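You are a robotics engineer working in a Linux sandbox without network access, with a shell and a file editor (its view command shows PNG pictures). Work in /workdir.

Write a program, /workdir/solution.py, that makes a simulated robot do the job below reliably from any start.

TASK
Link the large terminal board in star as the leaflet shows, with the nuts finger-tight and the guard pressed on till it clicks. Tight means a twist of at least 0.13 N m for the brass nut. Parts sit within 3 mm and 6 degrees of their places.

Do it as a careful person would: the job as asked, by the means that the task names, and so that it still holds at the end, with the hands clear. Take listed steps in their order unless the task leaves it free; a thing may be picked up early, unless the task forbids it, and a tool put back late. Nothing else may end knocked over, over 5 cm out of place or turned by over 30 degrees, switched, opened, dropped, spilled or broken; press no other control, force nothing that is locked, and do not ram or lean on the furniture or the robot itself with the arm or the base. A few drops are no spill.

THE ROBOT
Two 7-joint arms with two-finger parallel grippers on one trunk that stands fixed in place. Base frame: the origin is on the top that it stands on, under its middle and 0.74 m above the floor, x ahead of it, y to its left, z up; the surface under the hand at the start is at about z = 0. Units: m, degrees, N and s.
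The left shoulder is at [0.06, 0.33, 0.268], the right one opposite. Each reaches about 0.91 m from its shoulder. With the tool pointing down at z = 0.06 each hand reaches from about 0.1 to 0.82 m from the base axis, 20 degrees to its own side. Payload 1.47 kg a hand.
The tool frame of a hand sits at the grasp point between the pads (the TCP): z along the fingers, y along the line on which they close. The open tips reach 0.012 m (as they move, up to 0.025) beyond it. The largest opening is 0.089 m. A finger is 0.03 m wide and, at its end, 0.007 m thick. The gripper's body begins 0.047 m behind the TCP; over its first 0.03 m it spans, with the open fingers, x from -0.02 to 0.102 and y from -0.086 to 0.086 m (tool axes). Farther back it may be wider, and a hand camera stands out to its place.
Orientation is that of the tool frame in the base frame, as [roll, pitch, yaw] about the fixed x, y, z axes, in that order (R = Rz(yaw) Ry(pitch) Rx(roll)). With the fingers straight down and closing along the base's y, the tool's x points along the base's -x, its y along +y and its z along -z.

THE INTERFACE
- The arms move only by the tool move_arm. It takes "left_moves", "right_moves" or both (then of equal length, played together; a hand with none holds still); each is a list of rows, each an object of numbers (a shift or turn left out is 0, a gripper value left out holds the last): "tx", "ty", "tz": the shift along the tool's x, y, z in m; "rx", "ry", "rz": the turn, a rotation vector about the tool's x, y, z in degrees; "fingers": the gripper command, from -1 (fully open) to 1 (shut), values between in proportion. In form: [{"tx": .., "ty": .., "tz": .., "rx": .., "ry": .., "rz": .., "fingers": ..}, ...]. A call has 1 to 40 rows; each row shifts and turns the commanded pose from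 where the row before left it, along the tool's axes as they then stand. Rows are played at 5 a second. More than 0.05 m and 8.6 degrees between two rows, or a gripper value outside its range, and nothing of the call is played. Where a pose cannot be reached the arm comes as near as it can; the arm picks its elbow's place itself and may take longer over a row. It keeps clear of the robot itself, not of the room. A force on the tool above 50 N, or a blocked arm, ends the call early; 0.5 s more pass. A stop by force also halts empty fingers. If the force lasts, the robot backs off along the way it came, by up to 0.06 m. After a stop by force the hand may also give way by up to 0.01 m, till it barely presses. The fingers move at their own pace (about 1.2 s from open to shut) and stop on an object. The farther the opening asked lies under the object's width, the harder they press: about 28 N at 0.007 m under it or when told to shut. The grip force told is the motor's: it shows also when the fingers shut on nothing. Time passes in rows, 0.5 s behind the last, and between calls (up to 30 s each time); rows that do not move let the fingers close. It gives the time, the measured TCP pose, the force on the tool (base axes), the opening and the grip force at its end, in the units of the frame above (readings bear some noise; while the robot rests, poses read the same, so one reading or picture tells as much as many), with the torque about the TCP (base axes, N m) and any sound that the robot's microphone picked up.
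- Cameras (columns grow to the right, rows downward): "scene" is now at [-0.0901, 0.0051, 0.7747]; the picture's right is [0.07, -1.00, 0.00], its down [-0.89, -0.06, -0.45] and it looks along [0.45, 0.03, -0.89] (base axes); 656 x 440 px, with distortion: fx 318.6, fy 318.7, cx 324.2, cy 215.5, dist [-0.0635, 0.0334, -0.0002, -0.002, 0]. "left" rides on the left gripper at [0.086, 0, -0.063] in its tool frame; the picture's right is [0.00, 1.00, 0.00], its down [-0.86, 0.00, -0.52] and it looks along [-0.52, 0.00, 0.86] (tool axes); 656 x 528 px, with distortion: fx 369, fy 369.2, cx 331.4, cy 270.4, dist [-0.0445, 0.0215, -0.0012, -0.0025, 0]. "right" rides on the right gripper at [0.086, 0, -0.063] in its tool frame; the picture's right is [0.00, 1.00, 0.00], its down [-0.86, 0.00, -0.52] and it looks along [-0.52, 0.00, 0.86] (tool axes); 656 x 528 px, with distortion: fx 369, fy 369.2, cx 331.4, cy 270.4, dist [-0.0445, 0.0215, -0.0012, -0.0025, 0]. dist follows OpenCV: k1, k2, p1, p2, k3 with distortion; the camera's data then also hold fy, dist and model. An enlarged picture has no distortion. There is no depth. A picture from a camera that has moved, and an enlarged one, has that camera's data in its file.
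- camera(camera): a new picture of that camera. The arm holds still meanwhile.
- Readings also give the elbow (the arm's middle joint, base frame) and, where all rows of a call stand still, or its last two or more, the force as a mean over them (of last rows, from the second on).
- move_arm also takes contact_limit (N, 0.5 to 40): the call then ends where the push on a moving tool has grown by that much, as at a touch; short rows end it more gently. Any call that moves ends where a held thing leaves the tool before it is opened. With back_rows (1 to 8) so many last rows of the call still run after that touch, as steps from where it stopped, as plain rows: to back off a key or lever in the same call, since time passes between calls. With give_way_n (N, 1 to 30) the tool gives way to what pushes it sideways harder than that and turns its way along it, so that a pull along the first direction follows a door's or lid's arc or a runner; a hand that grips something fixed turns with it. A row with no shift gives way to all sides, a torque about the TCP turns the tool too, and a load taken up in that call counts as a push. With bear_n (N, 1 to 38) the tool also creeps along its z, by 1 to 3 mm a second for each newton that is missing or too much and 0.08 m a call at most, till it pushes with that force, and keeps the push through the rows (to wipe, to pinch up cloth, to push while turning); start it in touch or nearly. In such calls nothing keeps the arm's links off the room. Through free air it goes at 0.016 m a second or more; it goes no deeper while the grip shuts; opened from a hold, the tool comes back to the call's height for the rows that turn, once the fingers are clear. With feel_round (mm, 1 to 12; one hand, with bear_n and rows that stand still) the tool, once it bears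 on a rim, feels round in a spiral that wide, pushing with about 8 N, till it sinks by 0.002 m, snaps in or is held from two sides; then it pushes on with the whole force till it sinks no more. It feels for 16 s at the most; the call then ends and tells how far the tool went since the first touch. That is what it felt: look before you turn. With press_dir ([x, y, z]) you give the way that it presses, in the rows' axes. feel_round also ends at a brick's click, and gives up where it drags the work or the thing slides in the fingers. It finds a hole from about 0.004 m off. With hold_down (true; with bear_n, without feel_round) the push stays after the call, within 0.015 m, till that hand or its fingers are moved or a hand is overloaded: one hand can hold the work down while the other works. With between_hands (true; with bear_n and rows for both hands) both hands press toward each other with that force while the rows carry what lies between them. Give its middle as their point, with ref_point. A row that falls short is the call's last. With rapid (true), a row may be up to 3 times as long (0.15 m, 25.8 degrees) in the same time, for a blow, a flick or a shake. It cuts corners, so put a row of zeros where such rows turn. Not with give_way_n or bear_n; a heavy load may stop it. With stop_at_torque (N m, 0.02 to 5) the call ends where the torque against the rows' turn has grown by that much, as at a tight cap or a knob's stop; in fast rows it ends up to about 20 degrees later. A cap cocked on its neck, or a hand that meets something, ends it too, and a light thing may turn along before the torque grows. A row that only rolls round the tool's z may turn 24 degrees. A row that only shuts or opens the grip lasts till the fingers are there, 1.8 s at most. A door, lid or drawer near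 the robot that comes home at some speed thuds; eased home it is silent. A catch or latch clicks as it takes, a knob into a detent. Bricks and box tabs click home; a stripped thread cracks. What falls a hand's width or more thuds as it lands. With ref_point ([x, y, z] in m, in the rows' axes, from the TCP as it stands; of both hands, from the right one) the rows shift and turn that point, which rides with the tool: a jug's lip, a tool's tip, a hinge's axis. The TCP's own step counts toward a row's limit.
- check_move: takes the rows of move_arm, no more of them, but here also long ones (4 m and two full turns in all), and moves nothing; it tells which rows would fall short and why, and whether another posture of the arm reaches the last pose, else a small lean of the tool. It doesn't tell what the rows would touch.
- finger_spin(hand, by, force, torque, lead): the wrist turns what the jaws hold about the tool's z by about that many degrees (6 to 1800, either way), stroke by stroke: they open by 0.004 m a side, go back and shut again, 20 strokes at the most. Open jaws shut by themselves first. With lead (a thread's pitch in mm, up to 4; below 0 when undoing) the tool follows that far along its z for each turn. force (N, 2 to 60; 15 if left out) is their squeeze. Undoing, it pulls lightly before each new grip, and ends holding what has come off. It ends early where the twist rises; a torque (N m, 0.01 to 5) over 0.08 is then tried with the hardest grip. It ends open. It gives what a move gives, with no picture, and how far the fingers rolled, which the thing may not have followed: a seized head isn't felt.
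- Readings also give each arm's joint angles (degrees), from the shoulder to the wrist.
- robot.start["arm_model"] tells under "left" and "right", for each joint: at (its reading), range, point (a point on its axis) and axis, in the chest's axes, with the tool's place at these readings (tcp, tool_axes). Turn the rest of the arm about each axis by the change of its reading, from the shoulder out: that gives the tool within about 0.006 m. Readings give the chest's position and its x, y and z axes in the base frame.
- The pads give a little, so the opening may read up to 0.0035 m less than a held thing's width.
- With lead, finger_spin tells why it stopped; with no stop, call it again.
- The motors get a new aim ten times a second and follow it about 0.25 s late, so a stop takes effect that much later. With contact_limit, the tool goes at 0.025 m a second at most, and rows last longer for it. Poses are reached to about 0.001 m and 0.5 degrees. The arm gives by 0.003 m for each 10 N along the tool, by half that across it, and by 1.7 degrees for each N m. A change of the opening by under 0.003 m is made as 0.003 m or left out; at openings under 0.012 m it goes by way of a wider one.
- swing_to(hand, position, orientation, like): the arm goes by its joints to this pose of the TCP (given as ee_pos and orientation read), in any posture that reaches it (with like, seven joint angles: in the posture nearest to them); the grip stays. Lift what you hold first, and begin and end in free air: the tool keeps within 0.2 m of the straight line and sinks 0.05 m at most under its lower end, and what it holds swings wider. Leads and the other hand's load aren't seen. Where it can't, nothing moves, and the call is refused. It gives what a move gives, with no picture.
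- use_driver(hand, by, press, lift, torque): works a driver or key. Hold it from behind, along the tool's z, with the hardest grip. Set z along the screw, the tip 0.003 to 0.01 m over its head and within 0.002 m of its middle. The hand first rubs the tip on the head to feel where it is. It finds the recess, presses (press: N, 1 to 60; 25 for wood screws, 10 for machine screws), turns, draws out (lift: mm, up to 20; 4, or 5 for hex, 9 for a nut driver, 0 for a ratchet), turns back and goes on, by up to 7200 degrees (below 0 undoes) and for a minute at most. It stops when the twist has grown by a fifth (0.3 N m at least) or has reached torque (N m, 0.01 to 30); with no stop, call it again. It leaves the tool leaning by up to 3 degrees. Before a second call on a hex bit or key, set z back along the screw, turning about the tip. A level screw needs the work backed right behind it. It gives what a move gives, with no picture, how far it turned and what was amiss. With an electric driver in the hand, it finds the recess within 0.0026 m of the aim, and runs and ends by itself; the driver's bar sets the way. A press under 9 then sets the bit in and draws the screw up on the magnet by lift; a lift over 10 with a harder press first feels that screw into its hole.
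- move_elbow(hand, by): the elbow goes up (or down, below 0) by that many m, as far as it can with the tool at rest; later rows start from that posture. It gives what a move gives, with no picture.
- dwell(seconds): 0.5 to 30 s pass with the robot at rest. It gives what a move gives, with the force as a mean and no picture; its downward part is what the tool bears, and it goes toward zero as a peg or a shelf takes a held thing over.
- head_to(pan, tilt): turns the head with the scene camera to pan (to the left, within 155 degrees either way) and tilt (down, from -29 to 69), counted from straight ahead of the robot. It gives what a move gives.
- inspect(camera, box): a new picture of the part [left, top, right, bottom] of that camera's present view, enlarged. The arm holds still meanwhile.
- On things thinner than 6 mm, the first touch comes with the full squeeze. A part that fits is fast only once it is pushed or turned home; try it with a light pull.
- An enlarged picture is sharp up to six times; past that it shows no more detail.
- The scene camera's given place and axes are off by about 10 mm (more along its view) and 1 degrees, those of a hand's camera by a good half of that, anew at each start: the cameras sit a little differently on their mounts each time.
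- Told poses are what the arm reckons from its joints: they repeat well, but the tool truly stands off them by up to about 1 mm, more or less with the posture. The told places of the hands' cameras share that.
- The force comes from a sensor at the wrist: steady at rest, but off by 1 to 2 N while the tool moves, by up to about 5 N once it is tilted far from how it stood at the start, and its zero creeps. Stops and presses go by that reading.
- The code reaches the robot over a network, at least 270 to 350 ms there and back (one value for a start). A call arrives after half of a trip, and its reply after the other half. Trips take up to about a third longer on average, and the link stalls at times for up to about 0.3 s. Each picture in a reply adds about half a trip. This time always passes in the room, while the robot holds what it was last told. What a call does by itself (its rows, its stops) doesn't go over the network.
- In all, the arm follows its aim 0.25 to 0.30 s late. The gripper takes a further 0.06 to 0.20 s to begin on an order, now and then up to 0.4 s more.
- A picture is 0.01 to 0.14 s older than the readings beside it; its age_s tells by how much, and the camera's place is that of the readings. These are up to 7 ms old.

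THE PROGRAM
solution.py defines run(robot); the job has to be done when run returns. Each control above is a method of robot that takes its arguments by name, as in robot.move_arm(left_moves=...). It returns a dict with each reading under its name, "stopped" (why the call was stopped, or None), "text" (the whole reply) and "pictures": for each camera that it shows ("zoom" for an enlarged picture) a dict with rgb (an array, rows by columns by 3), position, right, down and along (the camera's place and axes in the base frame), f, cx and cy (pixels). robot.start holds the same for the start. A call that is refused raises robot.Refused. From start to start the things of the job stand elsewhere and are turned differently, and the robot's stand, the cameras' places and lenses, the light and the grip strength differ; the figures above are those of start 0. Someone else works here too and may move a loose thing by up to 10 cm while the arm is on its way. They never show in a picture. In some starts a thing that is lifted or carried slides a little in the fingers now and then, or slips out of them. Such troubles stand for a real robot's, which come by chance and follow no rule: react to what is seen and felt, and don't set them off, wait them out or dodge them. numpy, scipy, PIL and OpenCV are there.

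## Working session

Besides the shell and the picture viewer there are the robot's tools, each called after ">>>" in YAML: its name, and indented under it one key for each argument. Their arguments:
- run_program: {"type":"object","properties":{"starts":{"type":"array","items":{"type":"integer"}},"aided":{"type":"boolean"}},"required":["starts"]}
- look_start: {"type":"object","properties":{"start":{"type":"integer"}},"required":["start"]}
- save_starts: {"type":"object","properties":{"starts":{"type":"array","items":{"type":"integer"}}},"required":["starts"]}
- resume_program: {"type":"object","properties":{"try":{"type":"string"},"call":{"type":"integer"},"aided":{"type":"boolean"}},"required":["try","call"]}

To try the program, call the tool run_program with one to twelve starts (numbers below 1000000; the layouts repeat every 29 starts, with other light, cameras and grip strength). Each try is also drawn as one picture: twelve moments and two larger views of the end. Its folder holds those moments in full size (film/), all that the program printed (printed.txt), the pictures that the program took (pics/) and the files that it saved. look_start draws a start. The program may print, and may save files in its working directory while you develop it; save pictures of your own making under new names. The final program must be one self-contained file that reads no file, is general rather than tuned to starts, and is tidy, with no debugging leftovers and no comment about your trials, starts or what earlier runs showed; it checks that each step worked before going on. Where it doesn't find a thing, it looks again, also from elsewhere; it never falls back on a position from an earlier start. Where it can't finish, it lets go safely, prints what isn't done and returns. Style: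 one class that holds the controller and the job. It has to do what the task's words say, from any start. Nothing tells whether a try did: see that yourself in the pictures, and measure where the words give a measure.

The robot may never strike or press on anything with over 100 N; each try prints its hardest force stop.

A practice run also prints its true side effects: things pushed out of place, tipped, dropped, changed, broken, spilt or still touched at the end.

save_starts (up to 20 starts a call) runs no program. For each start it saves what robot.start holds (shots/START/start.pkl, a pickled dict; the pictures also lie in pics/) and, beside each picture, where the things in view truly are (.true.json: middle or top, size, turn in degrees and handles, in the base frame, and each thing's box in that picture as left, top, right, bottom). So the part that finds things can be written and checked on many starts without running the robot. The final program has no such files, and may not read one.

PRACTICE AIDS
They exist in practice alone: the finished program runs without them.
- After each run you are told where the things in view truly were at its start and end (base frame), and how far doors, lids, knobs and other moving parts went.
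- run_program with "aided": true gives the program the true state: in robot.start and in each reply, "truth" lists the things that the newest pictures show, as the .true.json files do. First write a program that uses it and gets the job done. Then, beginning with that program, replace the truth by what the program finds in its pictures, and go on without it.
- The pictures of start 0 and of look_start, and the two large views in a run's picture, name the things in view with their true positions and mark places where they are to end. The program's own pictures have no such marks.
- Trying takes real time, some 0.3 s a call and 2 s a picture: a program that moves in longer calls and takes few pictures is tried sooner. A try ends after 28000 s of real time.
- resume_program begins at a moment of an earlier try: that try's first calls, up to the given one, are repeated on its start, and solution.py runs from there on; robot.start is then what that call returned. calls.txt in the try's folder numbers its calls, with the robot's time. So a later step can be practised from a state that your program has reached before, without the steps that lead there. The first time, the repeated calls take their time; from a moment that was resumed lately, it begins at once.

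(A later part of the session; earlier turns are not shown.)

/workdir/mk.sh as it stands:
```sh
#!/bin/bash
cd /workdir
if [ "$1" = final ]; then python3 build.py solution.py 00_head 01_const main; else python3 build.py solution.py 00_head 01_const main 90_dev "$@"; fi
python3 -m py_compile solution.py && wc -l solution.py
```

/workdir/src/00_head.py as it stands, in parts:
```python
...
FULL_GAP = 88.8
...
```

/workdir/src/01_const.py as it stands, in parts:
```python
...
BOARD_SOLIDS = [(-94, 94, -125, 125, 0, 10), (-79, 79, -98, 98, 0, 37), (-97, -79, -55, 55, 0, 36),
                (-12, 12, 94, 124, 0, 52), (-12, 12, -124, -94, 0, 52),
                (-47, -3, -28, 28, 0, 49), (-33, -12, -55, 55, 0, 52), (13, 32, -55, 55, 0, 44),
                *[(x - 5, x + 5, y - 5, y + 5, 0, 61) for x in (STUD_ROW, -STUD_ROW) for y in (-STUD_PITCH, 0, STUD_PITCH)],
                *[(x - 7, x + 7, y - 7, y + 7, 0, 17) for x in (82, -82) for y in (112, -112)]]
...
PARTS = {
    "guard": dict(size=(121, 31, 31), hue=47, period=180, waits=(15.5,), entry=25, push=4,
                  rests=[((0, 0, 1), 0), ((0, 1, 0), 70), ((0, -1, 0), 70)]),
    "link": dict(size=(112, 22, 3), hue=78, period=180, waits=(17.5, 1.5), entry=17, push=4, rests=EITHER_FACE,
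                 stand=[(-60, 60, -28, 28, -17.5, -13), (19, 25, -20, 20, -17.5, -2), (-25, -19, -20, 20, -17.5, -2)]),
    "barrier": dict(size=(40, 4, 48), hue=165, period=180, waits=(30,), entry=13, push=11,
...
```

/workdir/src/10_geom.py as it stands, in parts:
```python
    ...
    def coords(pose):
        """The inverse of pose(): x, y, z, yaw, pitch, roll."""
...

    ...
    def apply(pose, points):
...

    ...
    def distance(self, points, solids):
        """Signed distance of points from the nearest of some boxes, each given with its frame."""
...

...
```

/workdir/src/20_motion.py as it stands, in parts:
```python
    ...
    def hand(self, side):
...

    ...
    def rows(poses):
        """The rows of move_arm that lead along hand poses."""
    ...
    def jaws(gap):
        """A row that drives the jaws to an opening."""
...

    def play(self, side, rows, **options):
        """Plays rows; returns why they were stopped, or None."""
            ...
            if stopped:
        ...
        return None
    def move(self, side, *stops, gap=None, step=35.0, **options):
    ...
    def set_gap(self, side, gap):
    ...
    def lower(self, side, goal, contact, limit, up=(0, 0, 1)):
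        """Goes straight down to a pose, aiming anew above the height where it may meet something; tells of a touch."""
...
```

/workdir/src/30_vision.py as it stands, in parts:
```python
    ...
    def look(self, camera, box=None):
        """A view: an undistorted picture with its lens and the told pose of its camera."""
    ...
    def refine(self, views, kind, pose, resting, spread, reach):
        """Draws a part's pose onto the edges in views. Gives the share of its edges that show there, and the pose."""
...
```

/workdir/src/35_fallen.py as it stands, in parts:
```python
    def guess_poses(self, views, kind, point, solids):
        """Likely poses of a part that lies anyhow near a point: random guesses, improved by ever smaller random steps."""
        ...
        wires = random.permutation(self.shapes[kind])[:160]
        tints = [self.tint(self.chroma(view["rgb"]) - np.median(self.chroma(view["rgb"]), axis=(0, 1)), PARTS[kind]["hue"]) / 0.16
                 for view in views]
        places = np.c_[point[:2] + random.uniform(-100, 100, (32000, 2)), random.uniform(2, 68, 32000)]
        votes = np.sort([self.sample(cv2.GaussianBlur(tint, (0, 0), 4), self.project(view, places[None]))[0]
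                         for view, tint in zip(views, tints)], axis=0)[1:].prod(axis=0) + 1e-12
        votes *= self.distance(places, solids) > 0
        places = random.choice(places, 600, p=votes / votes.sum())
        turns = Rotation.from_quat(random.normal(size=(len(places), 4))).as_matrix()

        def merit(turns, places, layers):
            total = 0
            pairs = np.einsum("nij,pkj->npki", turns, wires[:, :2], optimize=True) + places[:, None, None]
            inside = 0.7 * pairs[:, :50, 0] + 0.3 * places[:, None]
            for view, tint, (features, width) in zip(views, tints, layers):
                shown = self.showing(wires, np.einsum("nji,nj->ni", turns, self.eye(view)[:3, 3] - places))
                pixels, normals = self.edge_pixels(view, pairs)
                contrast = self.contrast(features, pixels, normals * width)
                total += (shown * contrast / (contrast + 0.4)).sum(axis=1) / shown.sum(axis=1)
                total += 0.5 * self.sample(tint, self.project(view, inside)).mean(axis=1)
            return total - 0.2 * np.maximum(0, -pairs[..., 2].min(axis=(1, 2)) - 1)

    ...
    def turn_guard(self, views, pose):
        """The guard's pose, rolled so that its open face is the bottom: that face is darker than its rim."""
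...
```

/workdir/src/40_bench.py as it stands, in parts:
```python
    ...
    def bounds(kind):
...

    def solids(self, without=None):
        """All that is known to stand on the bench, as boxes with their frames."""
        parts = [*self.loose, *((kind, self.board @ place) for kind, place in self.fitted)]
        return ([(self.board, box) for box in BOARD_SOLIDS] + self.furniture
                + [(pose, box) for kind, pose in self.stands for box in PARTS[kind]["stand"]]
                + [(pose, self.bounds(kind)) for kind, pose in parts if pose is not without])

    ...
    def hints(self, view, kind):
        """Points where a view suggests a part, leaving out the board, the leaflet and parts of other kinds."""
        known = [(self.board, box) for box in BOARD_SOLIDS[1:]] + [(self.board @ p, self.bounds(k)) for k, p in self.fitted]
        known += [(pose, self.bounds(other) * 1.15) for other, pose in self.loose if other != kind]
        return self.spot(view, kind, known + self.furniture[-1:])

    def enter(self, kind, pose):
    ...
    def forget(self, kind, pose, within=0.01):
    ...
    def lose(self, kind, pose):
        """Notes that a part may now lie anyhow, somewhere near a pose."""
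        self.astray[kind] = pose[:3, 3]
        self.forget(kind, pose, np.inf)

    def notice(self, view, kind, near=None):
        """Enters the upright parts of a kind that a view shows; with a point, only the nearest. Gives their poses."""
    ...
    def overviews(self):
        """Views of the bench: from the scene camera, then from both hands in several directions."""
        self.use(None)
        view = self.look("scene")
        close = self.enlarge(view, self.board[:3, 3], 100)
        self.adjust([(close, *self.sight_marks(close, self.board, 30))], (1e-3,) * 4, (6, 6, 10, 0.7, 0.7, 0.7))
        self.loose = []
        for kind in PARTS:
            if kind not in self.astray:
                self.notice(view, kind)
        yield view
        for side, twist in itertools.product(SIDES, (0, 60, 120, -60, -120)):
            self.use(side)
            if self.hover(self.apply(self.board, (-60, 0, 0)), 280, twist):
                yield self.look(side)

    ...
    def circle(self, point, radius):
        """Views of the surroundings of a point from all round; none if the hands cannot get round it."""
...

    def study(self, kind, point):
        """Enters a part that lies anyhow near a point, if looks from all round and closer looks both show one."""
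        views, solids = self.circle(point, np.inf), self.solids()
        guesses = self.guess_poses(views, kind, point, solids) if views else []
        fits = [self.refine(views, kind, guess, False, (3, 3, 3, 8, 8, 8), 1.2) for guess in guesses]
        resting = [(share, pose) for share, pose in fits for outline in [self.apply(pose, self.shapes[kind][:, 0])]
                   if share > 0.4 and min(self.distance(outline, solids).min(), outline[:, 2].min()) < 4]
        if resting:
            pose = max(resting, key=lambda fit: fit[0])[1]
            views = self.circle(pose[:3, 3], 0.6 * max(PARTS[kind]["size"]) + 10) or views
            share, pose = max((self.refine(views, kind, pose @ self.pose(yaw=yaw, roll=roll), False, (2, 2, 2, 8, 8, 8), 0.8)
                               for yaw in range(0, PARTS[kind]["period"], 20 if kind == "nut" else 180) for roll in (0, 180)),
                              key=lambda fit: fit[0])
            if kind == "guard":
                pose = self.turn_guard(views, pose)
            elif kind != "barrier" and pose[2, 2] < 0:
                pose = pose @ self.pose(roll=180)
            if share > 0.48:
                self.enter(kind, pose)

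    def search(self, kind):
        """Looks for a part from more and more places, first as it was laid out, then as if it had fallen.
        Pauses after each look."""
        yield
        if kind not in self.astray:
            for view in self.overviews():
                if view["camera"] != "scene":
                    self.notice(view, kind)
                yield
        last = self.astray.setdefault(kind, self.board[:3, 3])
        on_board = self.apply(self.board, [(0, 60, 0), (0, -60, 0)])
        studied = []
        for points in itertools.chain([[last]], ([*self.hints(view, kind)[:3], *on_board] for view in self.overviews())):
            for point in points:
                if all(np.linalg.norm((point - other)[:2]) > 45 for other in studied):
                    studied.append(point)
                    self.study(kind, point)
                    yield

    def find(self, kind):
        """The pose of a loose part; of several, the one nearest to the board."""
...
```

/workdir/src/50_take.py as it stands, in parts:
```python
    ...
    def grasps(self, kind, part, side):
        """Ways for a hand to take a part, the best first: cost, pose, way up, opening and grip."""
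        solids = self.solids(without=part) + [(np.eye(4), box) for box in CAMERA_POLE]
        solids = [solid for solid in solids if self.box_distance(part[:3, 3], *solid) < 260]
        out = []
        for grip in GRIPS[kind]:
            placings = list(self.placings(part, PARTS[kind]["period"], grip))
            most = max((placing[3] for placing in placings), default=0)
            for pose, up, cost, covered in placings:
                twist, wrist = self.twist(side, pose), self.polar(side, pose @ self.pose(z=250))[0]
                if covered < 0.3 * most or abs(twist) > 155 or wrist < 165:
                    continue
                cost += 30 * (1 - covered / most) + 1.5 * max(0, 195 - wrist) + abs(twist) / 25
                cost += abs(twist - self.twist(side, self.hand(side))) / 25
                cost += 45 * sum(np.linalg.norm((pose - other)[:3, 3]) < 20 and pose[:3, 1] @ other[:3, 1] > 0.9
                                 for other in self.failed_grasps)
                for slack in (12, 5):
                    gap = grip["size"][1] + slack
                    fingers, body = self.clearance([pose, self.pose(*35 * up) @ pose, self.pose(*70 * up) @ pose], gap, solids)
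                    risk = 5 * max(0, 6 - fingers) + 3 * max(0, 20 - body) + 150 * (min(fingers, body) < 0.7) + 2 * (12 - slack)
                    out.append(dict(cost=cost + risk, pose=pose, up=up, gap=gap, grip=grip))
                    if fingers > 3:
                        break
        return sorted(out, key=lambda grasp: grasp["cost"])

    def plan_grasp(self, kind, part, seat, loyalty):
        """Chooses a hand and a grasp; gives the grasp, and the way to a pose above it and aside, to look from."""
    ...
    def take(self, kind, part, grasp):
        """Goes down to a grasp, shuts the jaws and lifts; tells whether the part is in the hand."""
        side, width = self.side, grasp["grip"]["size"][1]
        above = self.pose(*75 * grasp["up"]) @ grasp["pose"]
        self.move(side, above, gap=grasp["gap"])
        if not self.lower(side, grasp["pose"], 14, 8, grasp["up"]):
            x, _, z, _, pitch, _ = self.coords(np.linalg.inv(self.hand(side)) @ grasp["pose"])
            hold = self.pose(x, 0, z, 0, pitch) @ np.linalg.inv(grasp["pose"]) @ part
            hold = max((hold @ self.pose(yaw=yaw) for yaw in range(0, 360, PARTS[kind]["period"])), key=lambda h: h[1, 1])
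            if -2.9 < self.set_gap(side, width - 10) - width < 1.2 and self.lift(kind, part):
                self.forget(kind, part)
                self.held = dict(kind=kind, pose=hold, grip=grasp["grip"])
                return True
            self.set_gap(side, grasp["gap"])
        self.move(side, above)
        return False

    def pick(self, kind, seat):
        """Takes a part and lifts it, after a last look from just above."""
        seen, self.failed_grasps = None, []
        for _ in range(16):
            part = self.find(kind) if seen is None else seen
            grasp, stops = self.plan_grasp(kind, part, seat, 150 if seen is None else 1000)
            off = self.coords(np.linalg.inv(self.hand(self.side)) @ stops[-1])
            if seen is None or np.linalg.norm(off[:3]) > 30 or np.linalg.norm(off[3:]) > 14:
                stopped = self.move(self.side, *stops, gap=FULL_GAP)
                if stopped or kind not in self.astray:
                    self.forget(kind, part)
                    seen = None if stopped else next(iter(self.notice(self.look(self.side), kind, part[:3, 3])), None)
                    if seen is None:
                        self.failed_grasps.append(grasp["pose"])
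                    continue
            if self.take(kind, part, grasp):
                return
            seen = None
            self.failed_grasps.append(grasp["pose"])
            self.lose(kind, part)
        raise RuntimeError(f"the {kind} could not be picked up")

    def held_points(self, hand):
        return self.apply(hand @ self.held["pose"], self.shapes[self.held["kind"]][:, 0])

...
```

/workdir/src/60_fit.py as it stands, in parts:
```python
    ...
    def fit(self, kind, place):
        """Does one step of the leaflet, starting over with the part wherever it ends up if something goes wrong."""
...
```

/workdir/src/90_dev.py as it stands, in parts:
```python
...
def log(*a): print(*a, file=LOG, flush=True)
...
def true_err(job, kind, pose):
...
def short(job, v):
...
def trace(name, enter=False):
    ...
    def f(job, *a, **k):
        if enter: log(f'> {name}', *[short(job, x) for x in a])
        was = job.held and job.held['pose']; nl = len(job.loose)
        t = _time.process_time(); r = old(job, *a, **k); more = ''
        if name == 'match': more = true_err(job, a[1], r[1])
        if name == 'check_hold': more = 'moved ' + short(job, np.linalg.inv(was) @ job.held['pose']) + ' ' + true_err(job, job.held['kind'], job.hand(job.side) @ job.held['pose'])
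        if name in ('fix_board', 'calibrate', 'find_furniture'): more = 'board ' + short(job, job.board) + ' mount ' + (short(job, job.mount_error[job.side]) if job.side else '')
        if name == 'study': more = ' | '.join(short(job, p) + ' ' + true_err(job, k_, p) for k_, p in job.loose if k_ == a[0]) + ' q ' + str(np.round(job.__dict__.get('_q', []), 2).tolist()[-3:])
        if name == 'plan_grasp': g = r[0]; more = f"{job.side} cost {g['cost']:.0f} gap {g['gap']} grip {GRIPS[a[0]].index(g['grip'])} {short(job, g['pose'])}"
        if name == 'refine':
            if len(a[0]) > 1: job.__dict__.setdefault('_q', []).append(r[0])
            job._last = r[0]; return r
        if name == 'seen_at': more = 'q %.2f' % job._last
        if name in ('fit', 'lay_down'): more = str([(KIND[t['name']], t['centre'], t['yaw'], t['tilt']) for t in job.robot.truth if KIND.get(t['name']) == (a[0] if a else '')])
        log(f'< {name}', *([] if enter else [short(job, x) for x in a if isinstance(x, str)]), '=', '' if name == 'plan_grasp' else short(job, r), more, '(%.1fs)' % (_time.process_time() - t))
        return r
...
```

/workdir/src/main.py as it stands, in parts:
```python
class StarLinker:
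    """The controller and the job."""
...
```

```bash
cd /workdir; for s in 27 28; do echo == $s; grep -nE '^(<|>) ' runs/016_start$s/log.txt | grep -vE 'fix_board|calibrate|match' | cut -c1-230 | sed -n '30,80p'; done
```

```text
== 27
129:< plan_grasp nut =  left cost 25 gap 29 grip 0 [215.1 257.8  30.  171.6 -15.    0. ] (0.6s)
135:< take nut = True  (0.0s)
136:< pick = None  (1.4s)
137:> carry [22.5  0.  61.   0.   0.   0. ]
140:< carry = [ 22.5   0.   61.  120.    0.    0. ]  (0.1s)
141:> insert [ 22.5   0.   61.  120.    0.    0. ]
145:< check_hold = None moved [ 0.  0.  0.  0.  0. -0.] err [-0.4  0.8 -0.4] yaw 0.3 tilt 0 (1.1s)
148:< insert = True  (1.1s)
151:< fit = None [('nut', [0.332, -0.005, 0.061], 0.0, 0), ('nut', [0.332, -0.05, 0.061], -60.0, 0), ('nut', [0.09, 0.03, 0.005], -11.0, 0)] (2.7s)
152:> fit nut [ 22.5 -45.   52.    0.    0.    0. ]
153:> pick nut [ 22.5 -45.   61.    0.    0.    0. ]
178:< plan_grasp nut =  left cost 96 gap 29 grip 0 [  94.1   35.7   30.  -130.4  -15.     0. ] (2.9s)
183:< plan_grasp nut =  left cost 99 gap 29 grip 0 [  94.1   34.3   30.  -130.8  -15.     0. ] (2.8s)
189:< take nut = True  (0.0s)
190:< pick = None  (7.7s)
191:> carry [ 22.5 -45.   61.    0.    0.    0. ]
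194:< carry = [ 22.5 -45.   61.  120.    0.    0. ]  (0.1s)
195:> insert [ 22.5 -45.   61.  120.    0.    0. ]
199:< check_hold = None moved [ 0. -0.  0.  0.  0.  0.] err [-0.7  0.1 -0.2] yaw -0.3 tilt 0 (1.1s)
202:< insert = True  (1.1s)
205:< fit = None [('nut', [0.332, -0.005, 0.061], 0.0, 0), ('nut', [0.332, -0.05, 0.061], -60.0, 0), ('nut', [0.332, -0.095, 0.061], -120.0, 0)] (8.9s)
206:> fit barrier [-25.   22.5  60.    0.    0.    0. ]
207:> pick barrier [-25.   22.5  60.    0.    0.    0. ]
212:< plan_grasp barrier =  right cost 2 gap 16 grip 0 [ 243.9 -252.1   63.   179.6    0.     0. ] (0.9s)
217:< plan_grasp barrier =  right cost 1 gap 16 grip 0 [ 243.4 -251.7   63.   179.6    0.     0. ] (0.9s)
223:< take barrier = True  (0.0s)
224:< pick = None  (2.1s)
225:> carry [-25.   22.5  60.    0.    0.    0. ]
228:< carry = [-25.   22.5  60.  180.    0.    0. ]  (0.0s)
229:> insert [-25.   22.5  60.  180.    0.    0. ]
233:< check_hold = None moved [ 0. -0.  0.  0.  0. -0.] err [-1.   0.4 -0.6] yaw -0.2 tilt 0 (0.6s)
237:< insert = True  (0.7s)
239:> press_home barrier [-25.   22.5  60.    0.    0.    0. ] [15, 22]
244:< press_home = True  (0.0s)
250:< seen_at barrier = [ 0.9 -0.2  1.2  0.7 -0.5 -0.5] q 0.89 (0.1s)
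251:< fit = None [('barrier', [0.285, -0.028, 0.06], -90.0, 0), ('barrier', [0.245, -0.308, 0.03], -90.0, 0)] (3.0s)
252:> fit barrier [-25.  -22.5  60.    0.    0.    0. ]
253:> pick barrier [-25.  -22.5  60.    0.    0.    0. ]
254:< plan_grasp barrier =  right cost 11 gap 16 grip 0 [ 251.6 -308.2   63.   179.6    0.     0. ] (0.7s)
259:< plan_grasp barrier =  right cost 9 gap 16 grip 0 [ 251.6 -307.7   63.   179.6    0.     0. ] (0.6s)
266:< take barrier = False  (0.0s)
267:> study barrier [ 243.6 -307.6   30. ]
288:< study = None [ 243.9 -305.3   30.3   -0.1    0.1   -5.5] err [-1.1  0.7  0.3] yaw -0.1 tilt 5 q [0.4, 0.57, 0.45] (7.4s)
289:< plan_grasp barrier =  right cost 49 gap 52 grip 1 [ 243.9 -305.3   52.3   89.9    0.     0.1] (0.7s)
296:< take barrier = True  (0.0s)
297:< pick = None  (9.6s)
298:> carry [-25.  -22.5  60.    0.    0.    0. ]
301:< carry = [-25.  -22.5  60.  180.    0.    0. ]  (0.1s)
302:> insert [-25.  -22.5  60.  180.    0.    0. ]
306:< check_hold = None moved [-0.  0.  0. -0.  0. -0.] err [ 0.3 -0.2  0.1] yaw 0.3 tilt 0 (0.5s)
310:< insert = True  (0.6s)
== 28
122:< plan_grasp nut =  left cost 35 gap 22 grip 0 [266.8 148.9  27.  -71.2   0.    0. ] (3.5s)
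128:< take nut = True  (0.0s)
129:< pick = None  (7.3s)
130:> carry [22.5  0.  61.   0.   0.   0. ]
133:< carry = [ 22.5   0.   61.  120.    0.    0. ]  (0.1s)
134:> insert [ 22.5   0.   61.  120.    0.    0. ]
138:< check_hold = None moved [ 0.  0. -0.  0.  0.  0.] err [ 0.1 -0.3 -0.1] yaw 0.3 tilt 0 (1.1s)
142:< insert = True  (1.1s)
145:< fit = None [('nut', [0.232, 0.0, 0.061], 61.0, 0), ('nut', [0.232, 0.045, 0.061], -58.0, 0), ('nut', [0.232, 0.264, 0.005], -104.0, 0)] (8.5s)
146:> fit nut [ 22.5 -45.   52.    0.    0.    0. ]
147:> pick nut [ 22.5 -45.   61.    0.    0.    0. ]
148:< plan_grasp nut =  left cost 25 gap 29 grip 0 [231.2 263.6  27.   77.1   0.    0. ] (1.4s)
153:< plan_grasp nut =  left cost 20 gap 29 grip 0 [231.9 264.8  27.   75.6   0.    0. ] (1.3s)
159:< take nut = True  (0.0s)
160:< pick = None  (3.0s)
161:> carry [ 22.5 -45.   61.    0.    0.    0. ]
164:< carry = [ 22.5 -45.   61.  120.    0.    0. ]  (0.1s)
165:> insert [ 22.5 -45.   61.  120.    0.    0. ]
169:< check_hold = None moved [-0.  0.  0.  0.  0.  0.] err [0.3 0.6 0.4] yaw 0.1 tilt 1 (1.0s)
172:< insert = True  (1.0s)
175:< fit = None [('nut', [0.232, 0.0, 0.061], 61.0, 0), ('nut', [0.232, 0.045, 0.061], -58.0, 0), ('nut', [0.232, -0.045, 0.061], -60.0, 0)] (4.1s)
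176:> fit barrier [-25.   22.5  60.    0.    0.    0. ]
177:> pick barrier [-25.   22.5  60.    0.    0.    0. ]
182:< plan_grasp barrier =  right cost 25 gap 16 grip 0 [ 151.5 -203.4   66.   179.7  -15.     0. ] (0.7s)
187:< plan_grasp barrier =  right cost 23 gap 16 grip 0 [ 151.1 -202.8   66.   179.9  -15.     0. ] (0.7s)
195:< take barrier = False  (0.0s)
196:> study barrier [ 144.6 -202.7   30. ]
231:< study = None [ 144.5 -259.1   30.1 -180.    -0.3   -0. ] err [-0.5 -1.1  0.1] yaw 0.0 tilt 0 q [0.45, 0.67, 0.52] (7.5s)
240:< plan_grasp barrier =  right cost 49 gap 16 grip 0 [ 164.3 -259.1   67.2 -180.   -28.    -0. ] (0.7s)
247:< take barrier = True  (0.0s)
248:< pick = None  (9.9s)
249:> carry [-25.   22.5  60.    0.    0.    0. ]
252:< carry = [-25.   22.5  60.  180.    0.    0. ]  (0.0s)
253:> insert [-25.   22.5  60.  180.    0.    0. ]
257:< check_hold = None moved [ 0.  0.  0. -0.  0.  0.] err [-1.9  0.4  0.9] yaw 0.0 tilt 3 (0.6s)
260:< insert = True  (0.6s)
262:> press_home barrier [-25.   22.5  60.    0.    0.    0. ] [15, 22]
267:< press_home = True  (0.0s)
273:< seen_at barrier = [ 1.  -0.5  1.5 -0.1 -0.6  0.1] q 0.81 (0.1s)
274:< fit = None [('barrier', [0.146, -0.203, 0.03], -90.0, 0), ('barrier', [0.185, 0.022, 0.06], -90.0, 0)] (10.8s)
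275:> fit barrier [-25.  -22.5  60.    0.    0.    0. ]
276:> pick barrier [-25.  -22.5  60.    0.    0.    0. ]
277:> study barrier [ 144.6 -202.7   30. ]
300:< study = None [ 145.6 -203.4   30.3 -179.9   -0.2   -0.1] err [-0.4 -0.4  0.3] yaw 0.1 tilt 0 q [0.63, 0.63, 0.53] (7.3s)
301:< plan_grasp barrier =  right cost 27 gap 16 grip 0 [ 152.1 -203.5   66.4 -179.8  -15.    -0.1] (0.7s)
308:< take barrier = True  (0.0s)
309:< pick = None  (8.0s)
310:> carry [-25.  -22.5  60.    0.    0.    0. ]
313:< carry = [-25.  -22.5  60.  180.    0.    0. ]  (0.0s)
314:> insert [-25.  -22.5  60.  180.    0.    0. ]
318:< check_hold = None moved [ 0.  0. -0. -0.  0. -0.] err [-0.2  0.6  0.5] yaw -0.1 tilt 0 (0.6s)
```

```bash
cd /workdir; sed -n 254,267p runs/016_start27/log.txt | cut -c1-300; echo; sed -n 182,196p runs/016_start28/log.txt | cut -c1-300; echo; sed -n 217,224p runs/016_start27/log.txt | cut -c1-300
```

```text
< plan_grasp barrier =  right cost 11 gap 16 grip 0 [ 251.6 -308.2   63.   179.6    0.     0. ] (0.7s)
  #181 t354 move_arm r [10]  [ 251.6 -287.6  138.2  179.6   -0.1    0.3] F [-0.4  0.2  0.2] g88.8 
  #182 camera {'camera': 'right'}
  #183 inspect {'camera': 'right', 'box': [250, 146, 475, 326]}
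< match barrier = [0.77, [ 243.6 -307.6   30.    -0.4    0.     0. ]] err [-1.4  0.4  0. ] yaw -0.4 tilt 0 (0.2s)
< plan_grasp barrier =  right cost 9 gap 16 grip 0 [ 251.6 -307.7   63.   179.6    0.     0. ] (0.6s)
  #185 t358 move_arm r [1]  [ 251.8 -307.9  138.3  179.7    0.    -0.1] F [-0.5  0.2  0.1] g15.6 
  #186 t362 move_arm r [3] {'contact_limit': 8} [ 251.7 -307.9   82.8  179.7   -0.1   -0.1] F [-0.3  0.2  0.1] g15.6 
  #187 t363 move_arm r [4] {'contact_limit': 8} [ 251.7 -307.5   77.8  179.7    0.    -0.1] F [-0.4  0.4  0. ] g15.6 ["right hand out of reach, approached as far as the arm can: row 2 (row 2: the arm would meet the robot's body; short by 0.005 m and 0.0 degrees)"]
  #188 t364 move_arm r [1]  [ 251.6 -307.3   78.2  179.7    0.     0.3] F [-0.4  0.4  0.4] g0.0 
  #189 t366 move_arm r [1]  [ 251.7 -307.3   78.1  179.7    0.     0.3] F [-0.4  0.2  0.4] g16.1 
  #190 t367 move_arm r [2]  [ 251.6 -308.6  137.9  179.4    0.1   -0.2] F [-0.3  0.6  0.4] g16.1 
< take barrier = False  (0.0s)
> study barrier [ 243.6 -307.6   30. ]

< plan_grasp barrier =  right cost 25 gap 16 grip 0 [ 151.5 -203.4   66.   179.7  -15.     0. ] (0.7s)
  #134 t305 move_arm r [10]  [ 151.5 -183.8  141.3  179.9  -15.1   -0.1] F [ 0.2 -0.1 -0.5] g88.8 
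  #135 camera {'camera': 'right'}
  #136 inspect {'camera': 'right', 'box': [249, 98, 502, 303]}
< match barrier = [0.95, [ 144.6 -202.7   30.    -0.1    0.     0. ]] err [-0.4 -0.7  0. ] yaw -0.1 tilt 0 (0.2s)
< plan_grasp barrier =  right cost 23 gap 16 grip 0 [ 151.1 -202.8   66.   179.9  -15.     0. ] (0.7s)
  #138 t309 move_arm r [1]  [ 151.1 -202.6  140.4  179.7  -15.     0.2] F [ 0.   0.1 -0.7] g16.4 
  #139 t312 move_arm r [3] {'contact_limit': 8} [ 151.6 -202.7   86.4 -179.9  -14.8   -0.1] F [ 0.1 -0.1 -0.4] g16.4 
  #140 t314 move_arm r [4] {'contact_limit': 8} [ 151.  -202.8   66.  -179.9  -15.1   -0. ] F [ 0.  -0.1 -0.4] g16.4 
  #141 t316 move_arm r [1]  [ 150.8 -202.9   65.7 -179.9  -15.1   -0. ] F [ 0.1 -0.1 -0.3] g4.1 
  #142 t318 move_arm r [3] {'contact_limit': 20} [ 150.3 -203.1   87.6 -179.9  -15.    -0. ] F [ 0.2  0.2 -0.7] g0.0 ['stopped in row 3 (right hand): the held thing left the tool; the commanded pose is now the measured one']
  #143 t319 move_arm r [1]  [ 150.3 -203.    87.5 -179.9  -15.    -0. ] F [ 0.1  0.  -0.8] g16.0 
  #144 t321 move_arm r [2]  [ 151.1 -202.7  140.9 -179.9  -14.9   -0.1] F [-0.1 -0.1 -0.7] g16.0 
< take barrier = False  (0.0s)
> study barrier [ 144.6 -202.7   30. ]

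< plan_grasp barrier =  right cost 1 gap 16 grip 0 [ 243.4 -251.7   63.   179.6    0.     0. ] (0.9s)
  #158 t316 move_arm r [1]  [ 243.3 -251.8  137.8  179.8   -0.2    0. ] F [-0.6  0.2  0. ] g15.6 
  #159 t320 move_arm r [3] {'contact_limit': 8} [ 243.3 -251.5   82.7  179.8   -0.2    0.1] F [-0.7  0.3  0.2] g15.6 
  #160 t321 move_arm r [4] {'contact_limit': 8} [ 243.7 -251.3   63.4  179.3    0.3    0.1] F [-0.4  0.4  0.3] g15.6 
  #161 t323 move_arm r [1]  [ 243.6 -251.4   63.4  179.3    0.3   -0. ] F [-0.3  0.4  0.3] g4.1 
  #162 t325 move_arm r [3] {'contact_limit': 20} [ 244.  -251.8   85.4  179.3    0.3   -0. ] F [-0.5  0.2  0. ] g4.1 
< take barrier = True  (0.0s)
< pick = None  (2.1s)
```

```bash
cd /workdir; grep -nE '^(<|>) ' runs/016_start13/log.txt | grep -vE 'fix_board|calibrate|match|carry|insert' | cut -c1-230 | sed -n '8,70p'
```

```text
81:< check_hold = None moved [ 0.  0. -0.  0.  0.  0.] err [-0.2  0.4 -0. ] yaw -0.5 tilt 1 (1.4s)
90:< seen_at link = [-0.5 -0.1  1.6  0.2  0.4  0.2] q 0.61 (0.1s)
91:< fit = None [('link', [0.233, 0.051, 0.046], -90.0, 0)] (4.8s)
92:> fit nut [22.5 45.  52.   0.   0.   0. ]
93:> pick nut [22.5 45.  61.   0.   0.   0. ]
94:< plan_grasp nut =  left cost 111 gap 31.6 grip 2 [240.3 196.3  26.5 -84.4   0.    0. ] (3.1s)
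99:< plan_grasp nut =  left cost 99 gap 31.6 grip 2 [239.1 196.8  26.5 -85.4   0.    0. ] (3.0s)
105:< take nut = True  (0.0s)
106:< pick = None  (6.4s)
107:> lay_down
108:< laying_pose = [ 0.   0.  26.4  0.  -0.1  0. ]  (0.0s)
114:< lay_down = None [] (0.1s)
115:> pick nut [22.5 45.  61.   0.   0.   0. ]
116:> study nut [337.1 373.2   5.1]
137:< study = None [337.1 373.6   5.5  71.4  -0.5  -0.3] err [0.1 0.6 0.5] yaw 0.4 tilt 0 q [0.59, 0.59, 0.59] (9.5s)
138:< plan_grasp nut =  left cost 6 gap 29 grip 0 [ 337.1  373.5   27.5 -168.6    0.    -0.3] (0.7s)
145:< take nut = True  (0.0s)
146:< pick = None  (10.2s)
155:< check_hold = None moved [ 0.  0.  0.  0.  0. -0.] err [-0.2 -0.   0.5] yaw 0.0 tilt 1 (1.1s)
161:< fit = None [('nut', [0.232, 0.095, 0.061], -60.0, 0), ('nut', [0.149, 0.184, 0.005], 62.0, 0)] (18.0s)
162:> fit nut [22.5  0.  52.   0.   0.   0. ]
163:> pick nut [22.5  0.  61.   0.   0.   0. ]
164:> study nut [337.1 373.2   5.1]
173:< study = None  q [0.24, 0.3, 0.21] (8.7s)
184:> study nut [151.8 188.    5. ]
207:< study = None [148.8 184.8   5.6 123.    0.1  -0.2] err [-0.2  0.8  0.6] yaw 1.0 tilt 0 q [0.59, 0.63, 0.63] (9.5s)
208:< plan_grasp nut =  left cost 136 gap 31.6 grip 2 [148.4 190.3  30.1 -87.   15.    0.2] (2.6s)
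215:< take nut = True  (0.0s)
216:< pick = None  (21.8s)
217:> lay_down
218:< laying_pose = [ 0.   0.  28.8 -0.  15.4 -0. ]  (0.0s)
224:< lay_down = None [] (0.1s)
225:> pick nut [22.5  0.  61.   0.   0.   0. ]
226:> study nut [340.  382.2   5.5]
247:< study = None [339.9 382.9   5.6   8.6  -0.1  -0. ] err [-0.1  0.9  0.6] yaw -0.4 tilt 0 q [0.8, 0.8, 0.8] (8.6s)
248:< plan_grasp nut =  left cost 5 gap 29 grip 0 [ 339.9  382.9   27.6 -171.4    0.     0. ] (0.7s)
255:< take nut = True  (0.0s)
256:< pick = None  (9.3s)
265:< check_hold = None moved [ 0.  0.  0. -0.  0. -0.] err [-0.2  0.2 -0. ] yaw -0.2 tilt 0 (1.1s)
271:< fit = None [('nut', [0.232, 0.095, 0.061], -60.0, 0), ('nut', [0.232, 0.05, 0.061], -119.0, 0)] (32.4s)
272:> fit nut [ 22.5 -45.   52.    0.    0.    0. ]
273:> pick nut [ 22.5 -45.   61.    0.    0.    0. ]
274:> study nut [340.  382.2   5.5]
283:< study = None  q [0.26, 0.3, 0.2] (9.2s)
294:> study nut [ 48.1 526.    5. ]
364:< study = None [121.  429.5   6.1 -11.3   2.5   2.9] err [-0.   0.5  1.1] yaw 1.7 tilt 0 q [0.51, 0.51, 0.51] (12.0s)
369:< plan_grasp nut =  left cost 46 gap 29 grip 0 [120.1 433.2  32.2 -71.  -28.   -0.8] (0.3s)
376:< take nut = True  (0.0s)
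377:< pick = None  (22.4s)
387:< check_hold = None moved [ 0. -0. -0. -0.  0. -0.] err [ 0.4 -0.6  0.6] yaw 0.8 tilt 4 (1.2s)
393:< fit = None [('nut', [0.232, 0.005, 0.061], 120.0, 0), ('nut', [0.232, 0.095, 0.061], -60.0, 0), ('nut', [0.232, 0.05, 0.061], -119.0, 0)] (23.8s)
394:> fit barrier [-25.   22.5  60.    0.    0.    0. ]
395:> pick barrier [-25.   22.5  60.    0.    0.    0. ]
400:< plan_grasp barrier =  right cost 5 gap 16 grip 0 [ 145.1 -151.3   63.   179.9    0.     0. ] (1.1s)
405:< plan_grasp barrier =  right cost 3 gap 16 grip 0 [ 145.8 -152.4   63.   179.8    0.     0. ] (1.0s)
411:< take barrier = True  (0.0s)
412:< pick = None  (2.3s)
421:< check_hold = None moved [ 0.  0. -0. -0.  0.  0.] err [ 0.6 -0.7  0.6] yaw -0.4 tilt 0 (0.5s)
427:> press_home barrier [-25.   22.5  60.    0.    0.    0. ] [15, 22]
432:< press_home = True  (0.0s)
438:< seen_at barrier = [ 1.  -0.1  1.4 -0.2 -0.8  0.5] q 0.76 (0.1s)
439:< fit = None [('barrier', [0.185, 0.073, 0.06], -90.0, 0), ('barrier', [0.145, -0.208, 0.03], -90.0, 0)] (3.1s)
440:> fit barrier [-25.  -22.5  60.    0.    0.    0. ]
```

```bash
cd /workdir; python3 - <<'E'
import re
def sub(f, a, b, n=1):
    s=open(f).read(); assert s.count(a)>=1, (f,a); open(f,'w').write(s.replace(a,b) if n==0 else s.replace(a,b,n))
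f='src/40_bench.py'
sub(f,'''    def solids(self, without=None):
        """All that is known to stand on the bench, as boxes with their frames."""
        parts = [*self.loose, *((kind, self.board @ place) for kind, place in self.fitted)]
        return''','''    def parts(self):
        """The loose and the fitted parts, each with its pose."""
        return [*self.loose, *((kind, self.board @ place) for kind, place in self.fitted)]

    def solids(self, without=None):
        """All that is known to stand on the bench, as boxes with their frames."""
        return''')
sub(f,"for kind, pose in parts if pose is not without])","for kind, pose in self.parts() if pose is not without])")
sub(f,'''        """Points where a view suggests a part, leaving out the board, the leaflet and parts of other kinds."""
        known = [(self.board, box) for box in BOARD_SOLIDS[1:]] + [(self.board @ p, self.bounds(k)) for k, p in self.fitted]
        known += [(pose, self.bounds(other) * 1.15) for other, pose in self.loose if other != kind]
''','''        """Points where a view suggests a part, leaving out the board, the leaflet and what cannot be the one sought."""
        known = [(self.board, box) for box in BOARD_SOLIDS[1:]] + [(self.board @ p, self.bounds(k)) for k, p in self.fitted]
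        known += [(pose, self.bounds(other) * 1.15) for other, pose in self.loose if other != kind or kind in self.astray]
''')
sub(f,'''        self.astray[kind] = pose[:3, 3]
        self.forget(kind, pose, np.inf)
''','''        self.astray[kind] = pose[:3, 3]
        self.forget(kind, pose)
''')
sub(f,"        self.loose = []\n","        self.loose = [part for part in self.loose if part[0] in self.astray]\n")
s=open(f).read()
i=s.index('    def study(')
s=s[:i]+'''    def study(self, kind, point):
        """The pose of a part that lies anyhow near a point, if looks from all round and closer looks both show one."""
        views, solids = self.circle(point, np.inf), self.solids()
        guesses = self.guess_poses(views, kind, point, solids) if views else []
        fits = [self.refine(views, kind, guess, False, (3, 3, 3, 8, 8, 8), 1.2) for guess in guesses]
        resting = [(share, pose) for share, pose in fits for outline in [self.apply(pose, self.shapes[kind][:, 0])]
                   if share > 0.4 and min(self.distance(outline, solids).min(), outline[:, 2].min()) < 4]
        if not resting:
            return None
        pose = max(resting, key=lambda fit: fit[0])[1]
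        views = self.circle(pose[:3, 3], 0.6 * max(PARTS[kind]["size"]) + 10) or views
        share, pose = max((self.refine(views, kind, pose @ self.pose(yaw=yaw, roll=roll), False, (2, 2, 2, 8, 8, 8), 0.8)
                           for yaw in range(0, PARTS[kind]["period"], 20 if kind == "nut" else 180) for roll in (0, 180)),
                          key=lambda fit: fit[0])
        if kind == "guard":
            pose = self.turn_guard(views, pose)
        elif kind != "barrier" and pose[2, 2] < 0:
            pose = pose @ self.pose(roll=180)
        return pose if share > 0.48 else None

    def find_waiting(self, kind):
        """The pose of an upright loose part, looked for from more and more places; of several, the one nearest to
        the board. None if there is none."""
        for view in itertools.chain([None], self.overviews()):
            if view is not None and view["camera"] != "scene":
                self.notice(view, kind)
            poses = [pose for other, pose in self.loose if other == kind]
            if poses:
                return min(poses, key=lambda pose: np.linalg.norm((pose - self.board)[:2, 3]))
        return None

    def find_astray(self, kind):
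        """The pose of a part that may lie anyhow: where it was lost, where its colour shows, or on the board."""
        last = self.astray.setdefault(kind, self.board[:3, 3])
        on_board, studied = self.apply(self.board, [(0, 60, 0), (0, -60, 0)]), []
        for points in itertools.chain([[last]], ([*self.hints(view, kind)[:3], *on_board] for view in self.overviews())):
            for point in points:
                if all(np.linalg.norm((point - other)[:2]) > 45 for other in studied):
                    studied.append(point)
                    pose = self.study(kind, point)
                    if pose is not None:
                        del self.astray[kind]
                        self.enter(kind, pose)
                        return pose
        raise RuntimeError(f"no {kind} is to be seen")
'''
open(f,'w').write(s)

f='src/35_fallen.py'
sub(f,'''        turns = Rotation.from_quat(random.normal(size=(len(places), 4))).as_matrix()
''','''        turns = Rotation.from_quat(random.normal(size=(len(places), 4))).as_matrix()
        others = [pose[:3, 3] for other, pose in self.parts() if other == kind]
''')
sub(f,'''            total = 0
''','''            total = -2.0 * sum(np.linalg.norm(places - other, axis=1) < 13 for other in others)
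''')

f='src/50_take.py'
sub(f,"max(0, 195 - wrist)","max(0, 212 - wrist)")
sub(f,'''        if not self.lower(side, grasp["pose"], 14, 8, grasp["up"]):
            x, _, z, _, pitch, _ = self.coords(np.linalg.inv(self.hand(side)) @ grasp["pose"])
''','''        touched = self.lower(side, grasp["pose"], 14, 8, grasp["up"])
        x, y, z, _, pitch, _ = self.coords(np.linalg.inv(self.hand(side)) @ grasp["pose"])
        if not touched and np.linalg.norm([x, y, z]) < 2.5:
''')
s=open(f).read()
i=s.index('    def pick('); j=s.index('    def held_points(')
s=s[:i]+'''    def close_in(self, kind, seat):
        """Brings the hand over a part and looks at it from there. Gives its pose and a grasp; None if it is not there."""
        part = None if kind in self.astray else self.find_waiting(kind)
        if part is None:
            part = self.find_astray(kind)
            grasp, stops = self.plan_grasp(kind, part, seat, 150)
            if not self.move(self.side, *stops, gap=FULL_GAP):
                return part, grasp
            self.lose(kind, part)
            return None
        for looks in range(4):
            grasp, stops = self.plan_grasp(kind, part, seat, 1000 if looks else 150)
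            off = self.coords(np.linalg.inv(self.hand(self.side)) @ stops[-1])
            if looks and np.linalg.norm(off[:3]) < 30 and np.linalg.norm(off[3:]) < 14:
                return part, grasp
            self.forget(kind, part)
            stopped = self.move(self.side, *stops, gap=FULL_GAP)
            part = None if stopped else next(iter(self.notice(self.look(self.side), kind, part[:3, 3])), None)
            if part is None:
                break
        self.failed_grasps.append(grasp["pose"])
        return None

    def pick(self, kind, seat):
        """Takes a part and lifts it, trying other grasps if one fails."""
        self.failed_grasps = []
        for _ in range(10):
            found = self.close_in(kind, seat)
            if found:
                part, grasp = found
                if self.take(kind, part, grasp):
                    return
                self.failed_grasps.append(grasp["pose"])
                self.lose(kind, part)
        raise RuntimeError(f"the {kind} could not be picked up")

'''+s[j:]
open(f,'w').write(s)
f='src/90_dev.py'
sub(f,"""more = ' | '.join(short(job, p) + ' ' + true_err(job, k_, p) for k_, p in job.loose if k_ == a[0]) + ' q '""","""more = ('' if r is None else true_err(job, a[0], r)) + ' q '""")
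E
./mk.sh 91_quick
```

```text
1357 solution.py
```

```bash
cd /workdir; python3 - <<'E'
def sub(f, a, b, n=1):
    s=open(f).read(); assert s.count(a)>=1, (f,a); open(f,'w').write(s.replace(a,b) if n==0 else s.replace(a,b,n))
f='src/40_bench.py'
sub(f,'''            poses = [pose for other, pose in self.loose if other == kind]
''','''            poses = [pose for other, pose in self.loose if other == kind
                     and all(np.linalg.norm((pose - missed)[:3, 3]) > 10 for missed, _ in self.failures)]
''')
f='src/50_take.py'
sub(f,"for other in self.failed_grasps)","for _, other in self.failures)")
sub(f,'''            part = None if stopped else next(iter(self.notice(self.look(self.side), kind, part[:3, 3])), None)
            if part is None:
                break
        self.failed_grasps.append(grasp["pose"])
''','''            seen = [] if stopped else self.notice(self.look(self.side), kind, part[:3, 3])
            if not seen:
                break
            part = seen[0]
        self.failures.append((part, grasp["pose"]))
''')
sub(f,"self.failed_grasps = []","self.failures = []")
sub(f,'self.failed_grasps.append(grasp["pose"])','self.failures.append((part, grasp["pose"]))')
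sub('src/main.py',"self.failed_grasps","self.failures")
E
cat > src/92_drop.py <<'E'
import random
DROP_KINDS = ('link', 'nut', 'barrier', 'guard')
def _carry(job, seat, old=StarLinker.carry):
    kind = job.held['kind']; done = job.__dict__.setdefault('_dropped', [])
    if kind not in DROP_KINDS or done.count(kind) >= (2 if kind == 'nut' else 1): return old(job, seat)
    done.append(kind); rnd = random.Random(int(job.board[0, 3] * 1000) + len(done)); play = job.play
    def dropping(side, rows, **o):
        job.play = play
        i = int(len(rows) * rnd.uniform(0.1, 0.75)); rows = rows[:i + 2]; rows[i].update(job.jaws(job.held['grip']['size'][1] + 14))
        play(side, rows); job.set_gap(side, 0); log('DROPPED', kind, i)
        return 'dropped'
    job.play = dropping
    r = old(job, seat); job.play = play
    return r
StarLinker.carry = _carry
E
./mk.sh 91_quick 92_drop
```

```text
1374 solution.py
```

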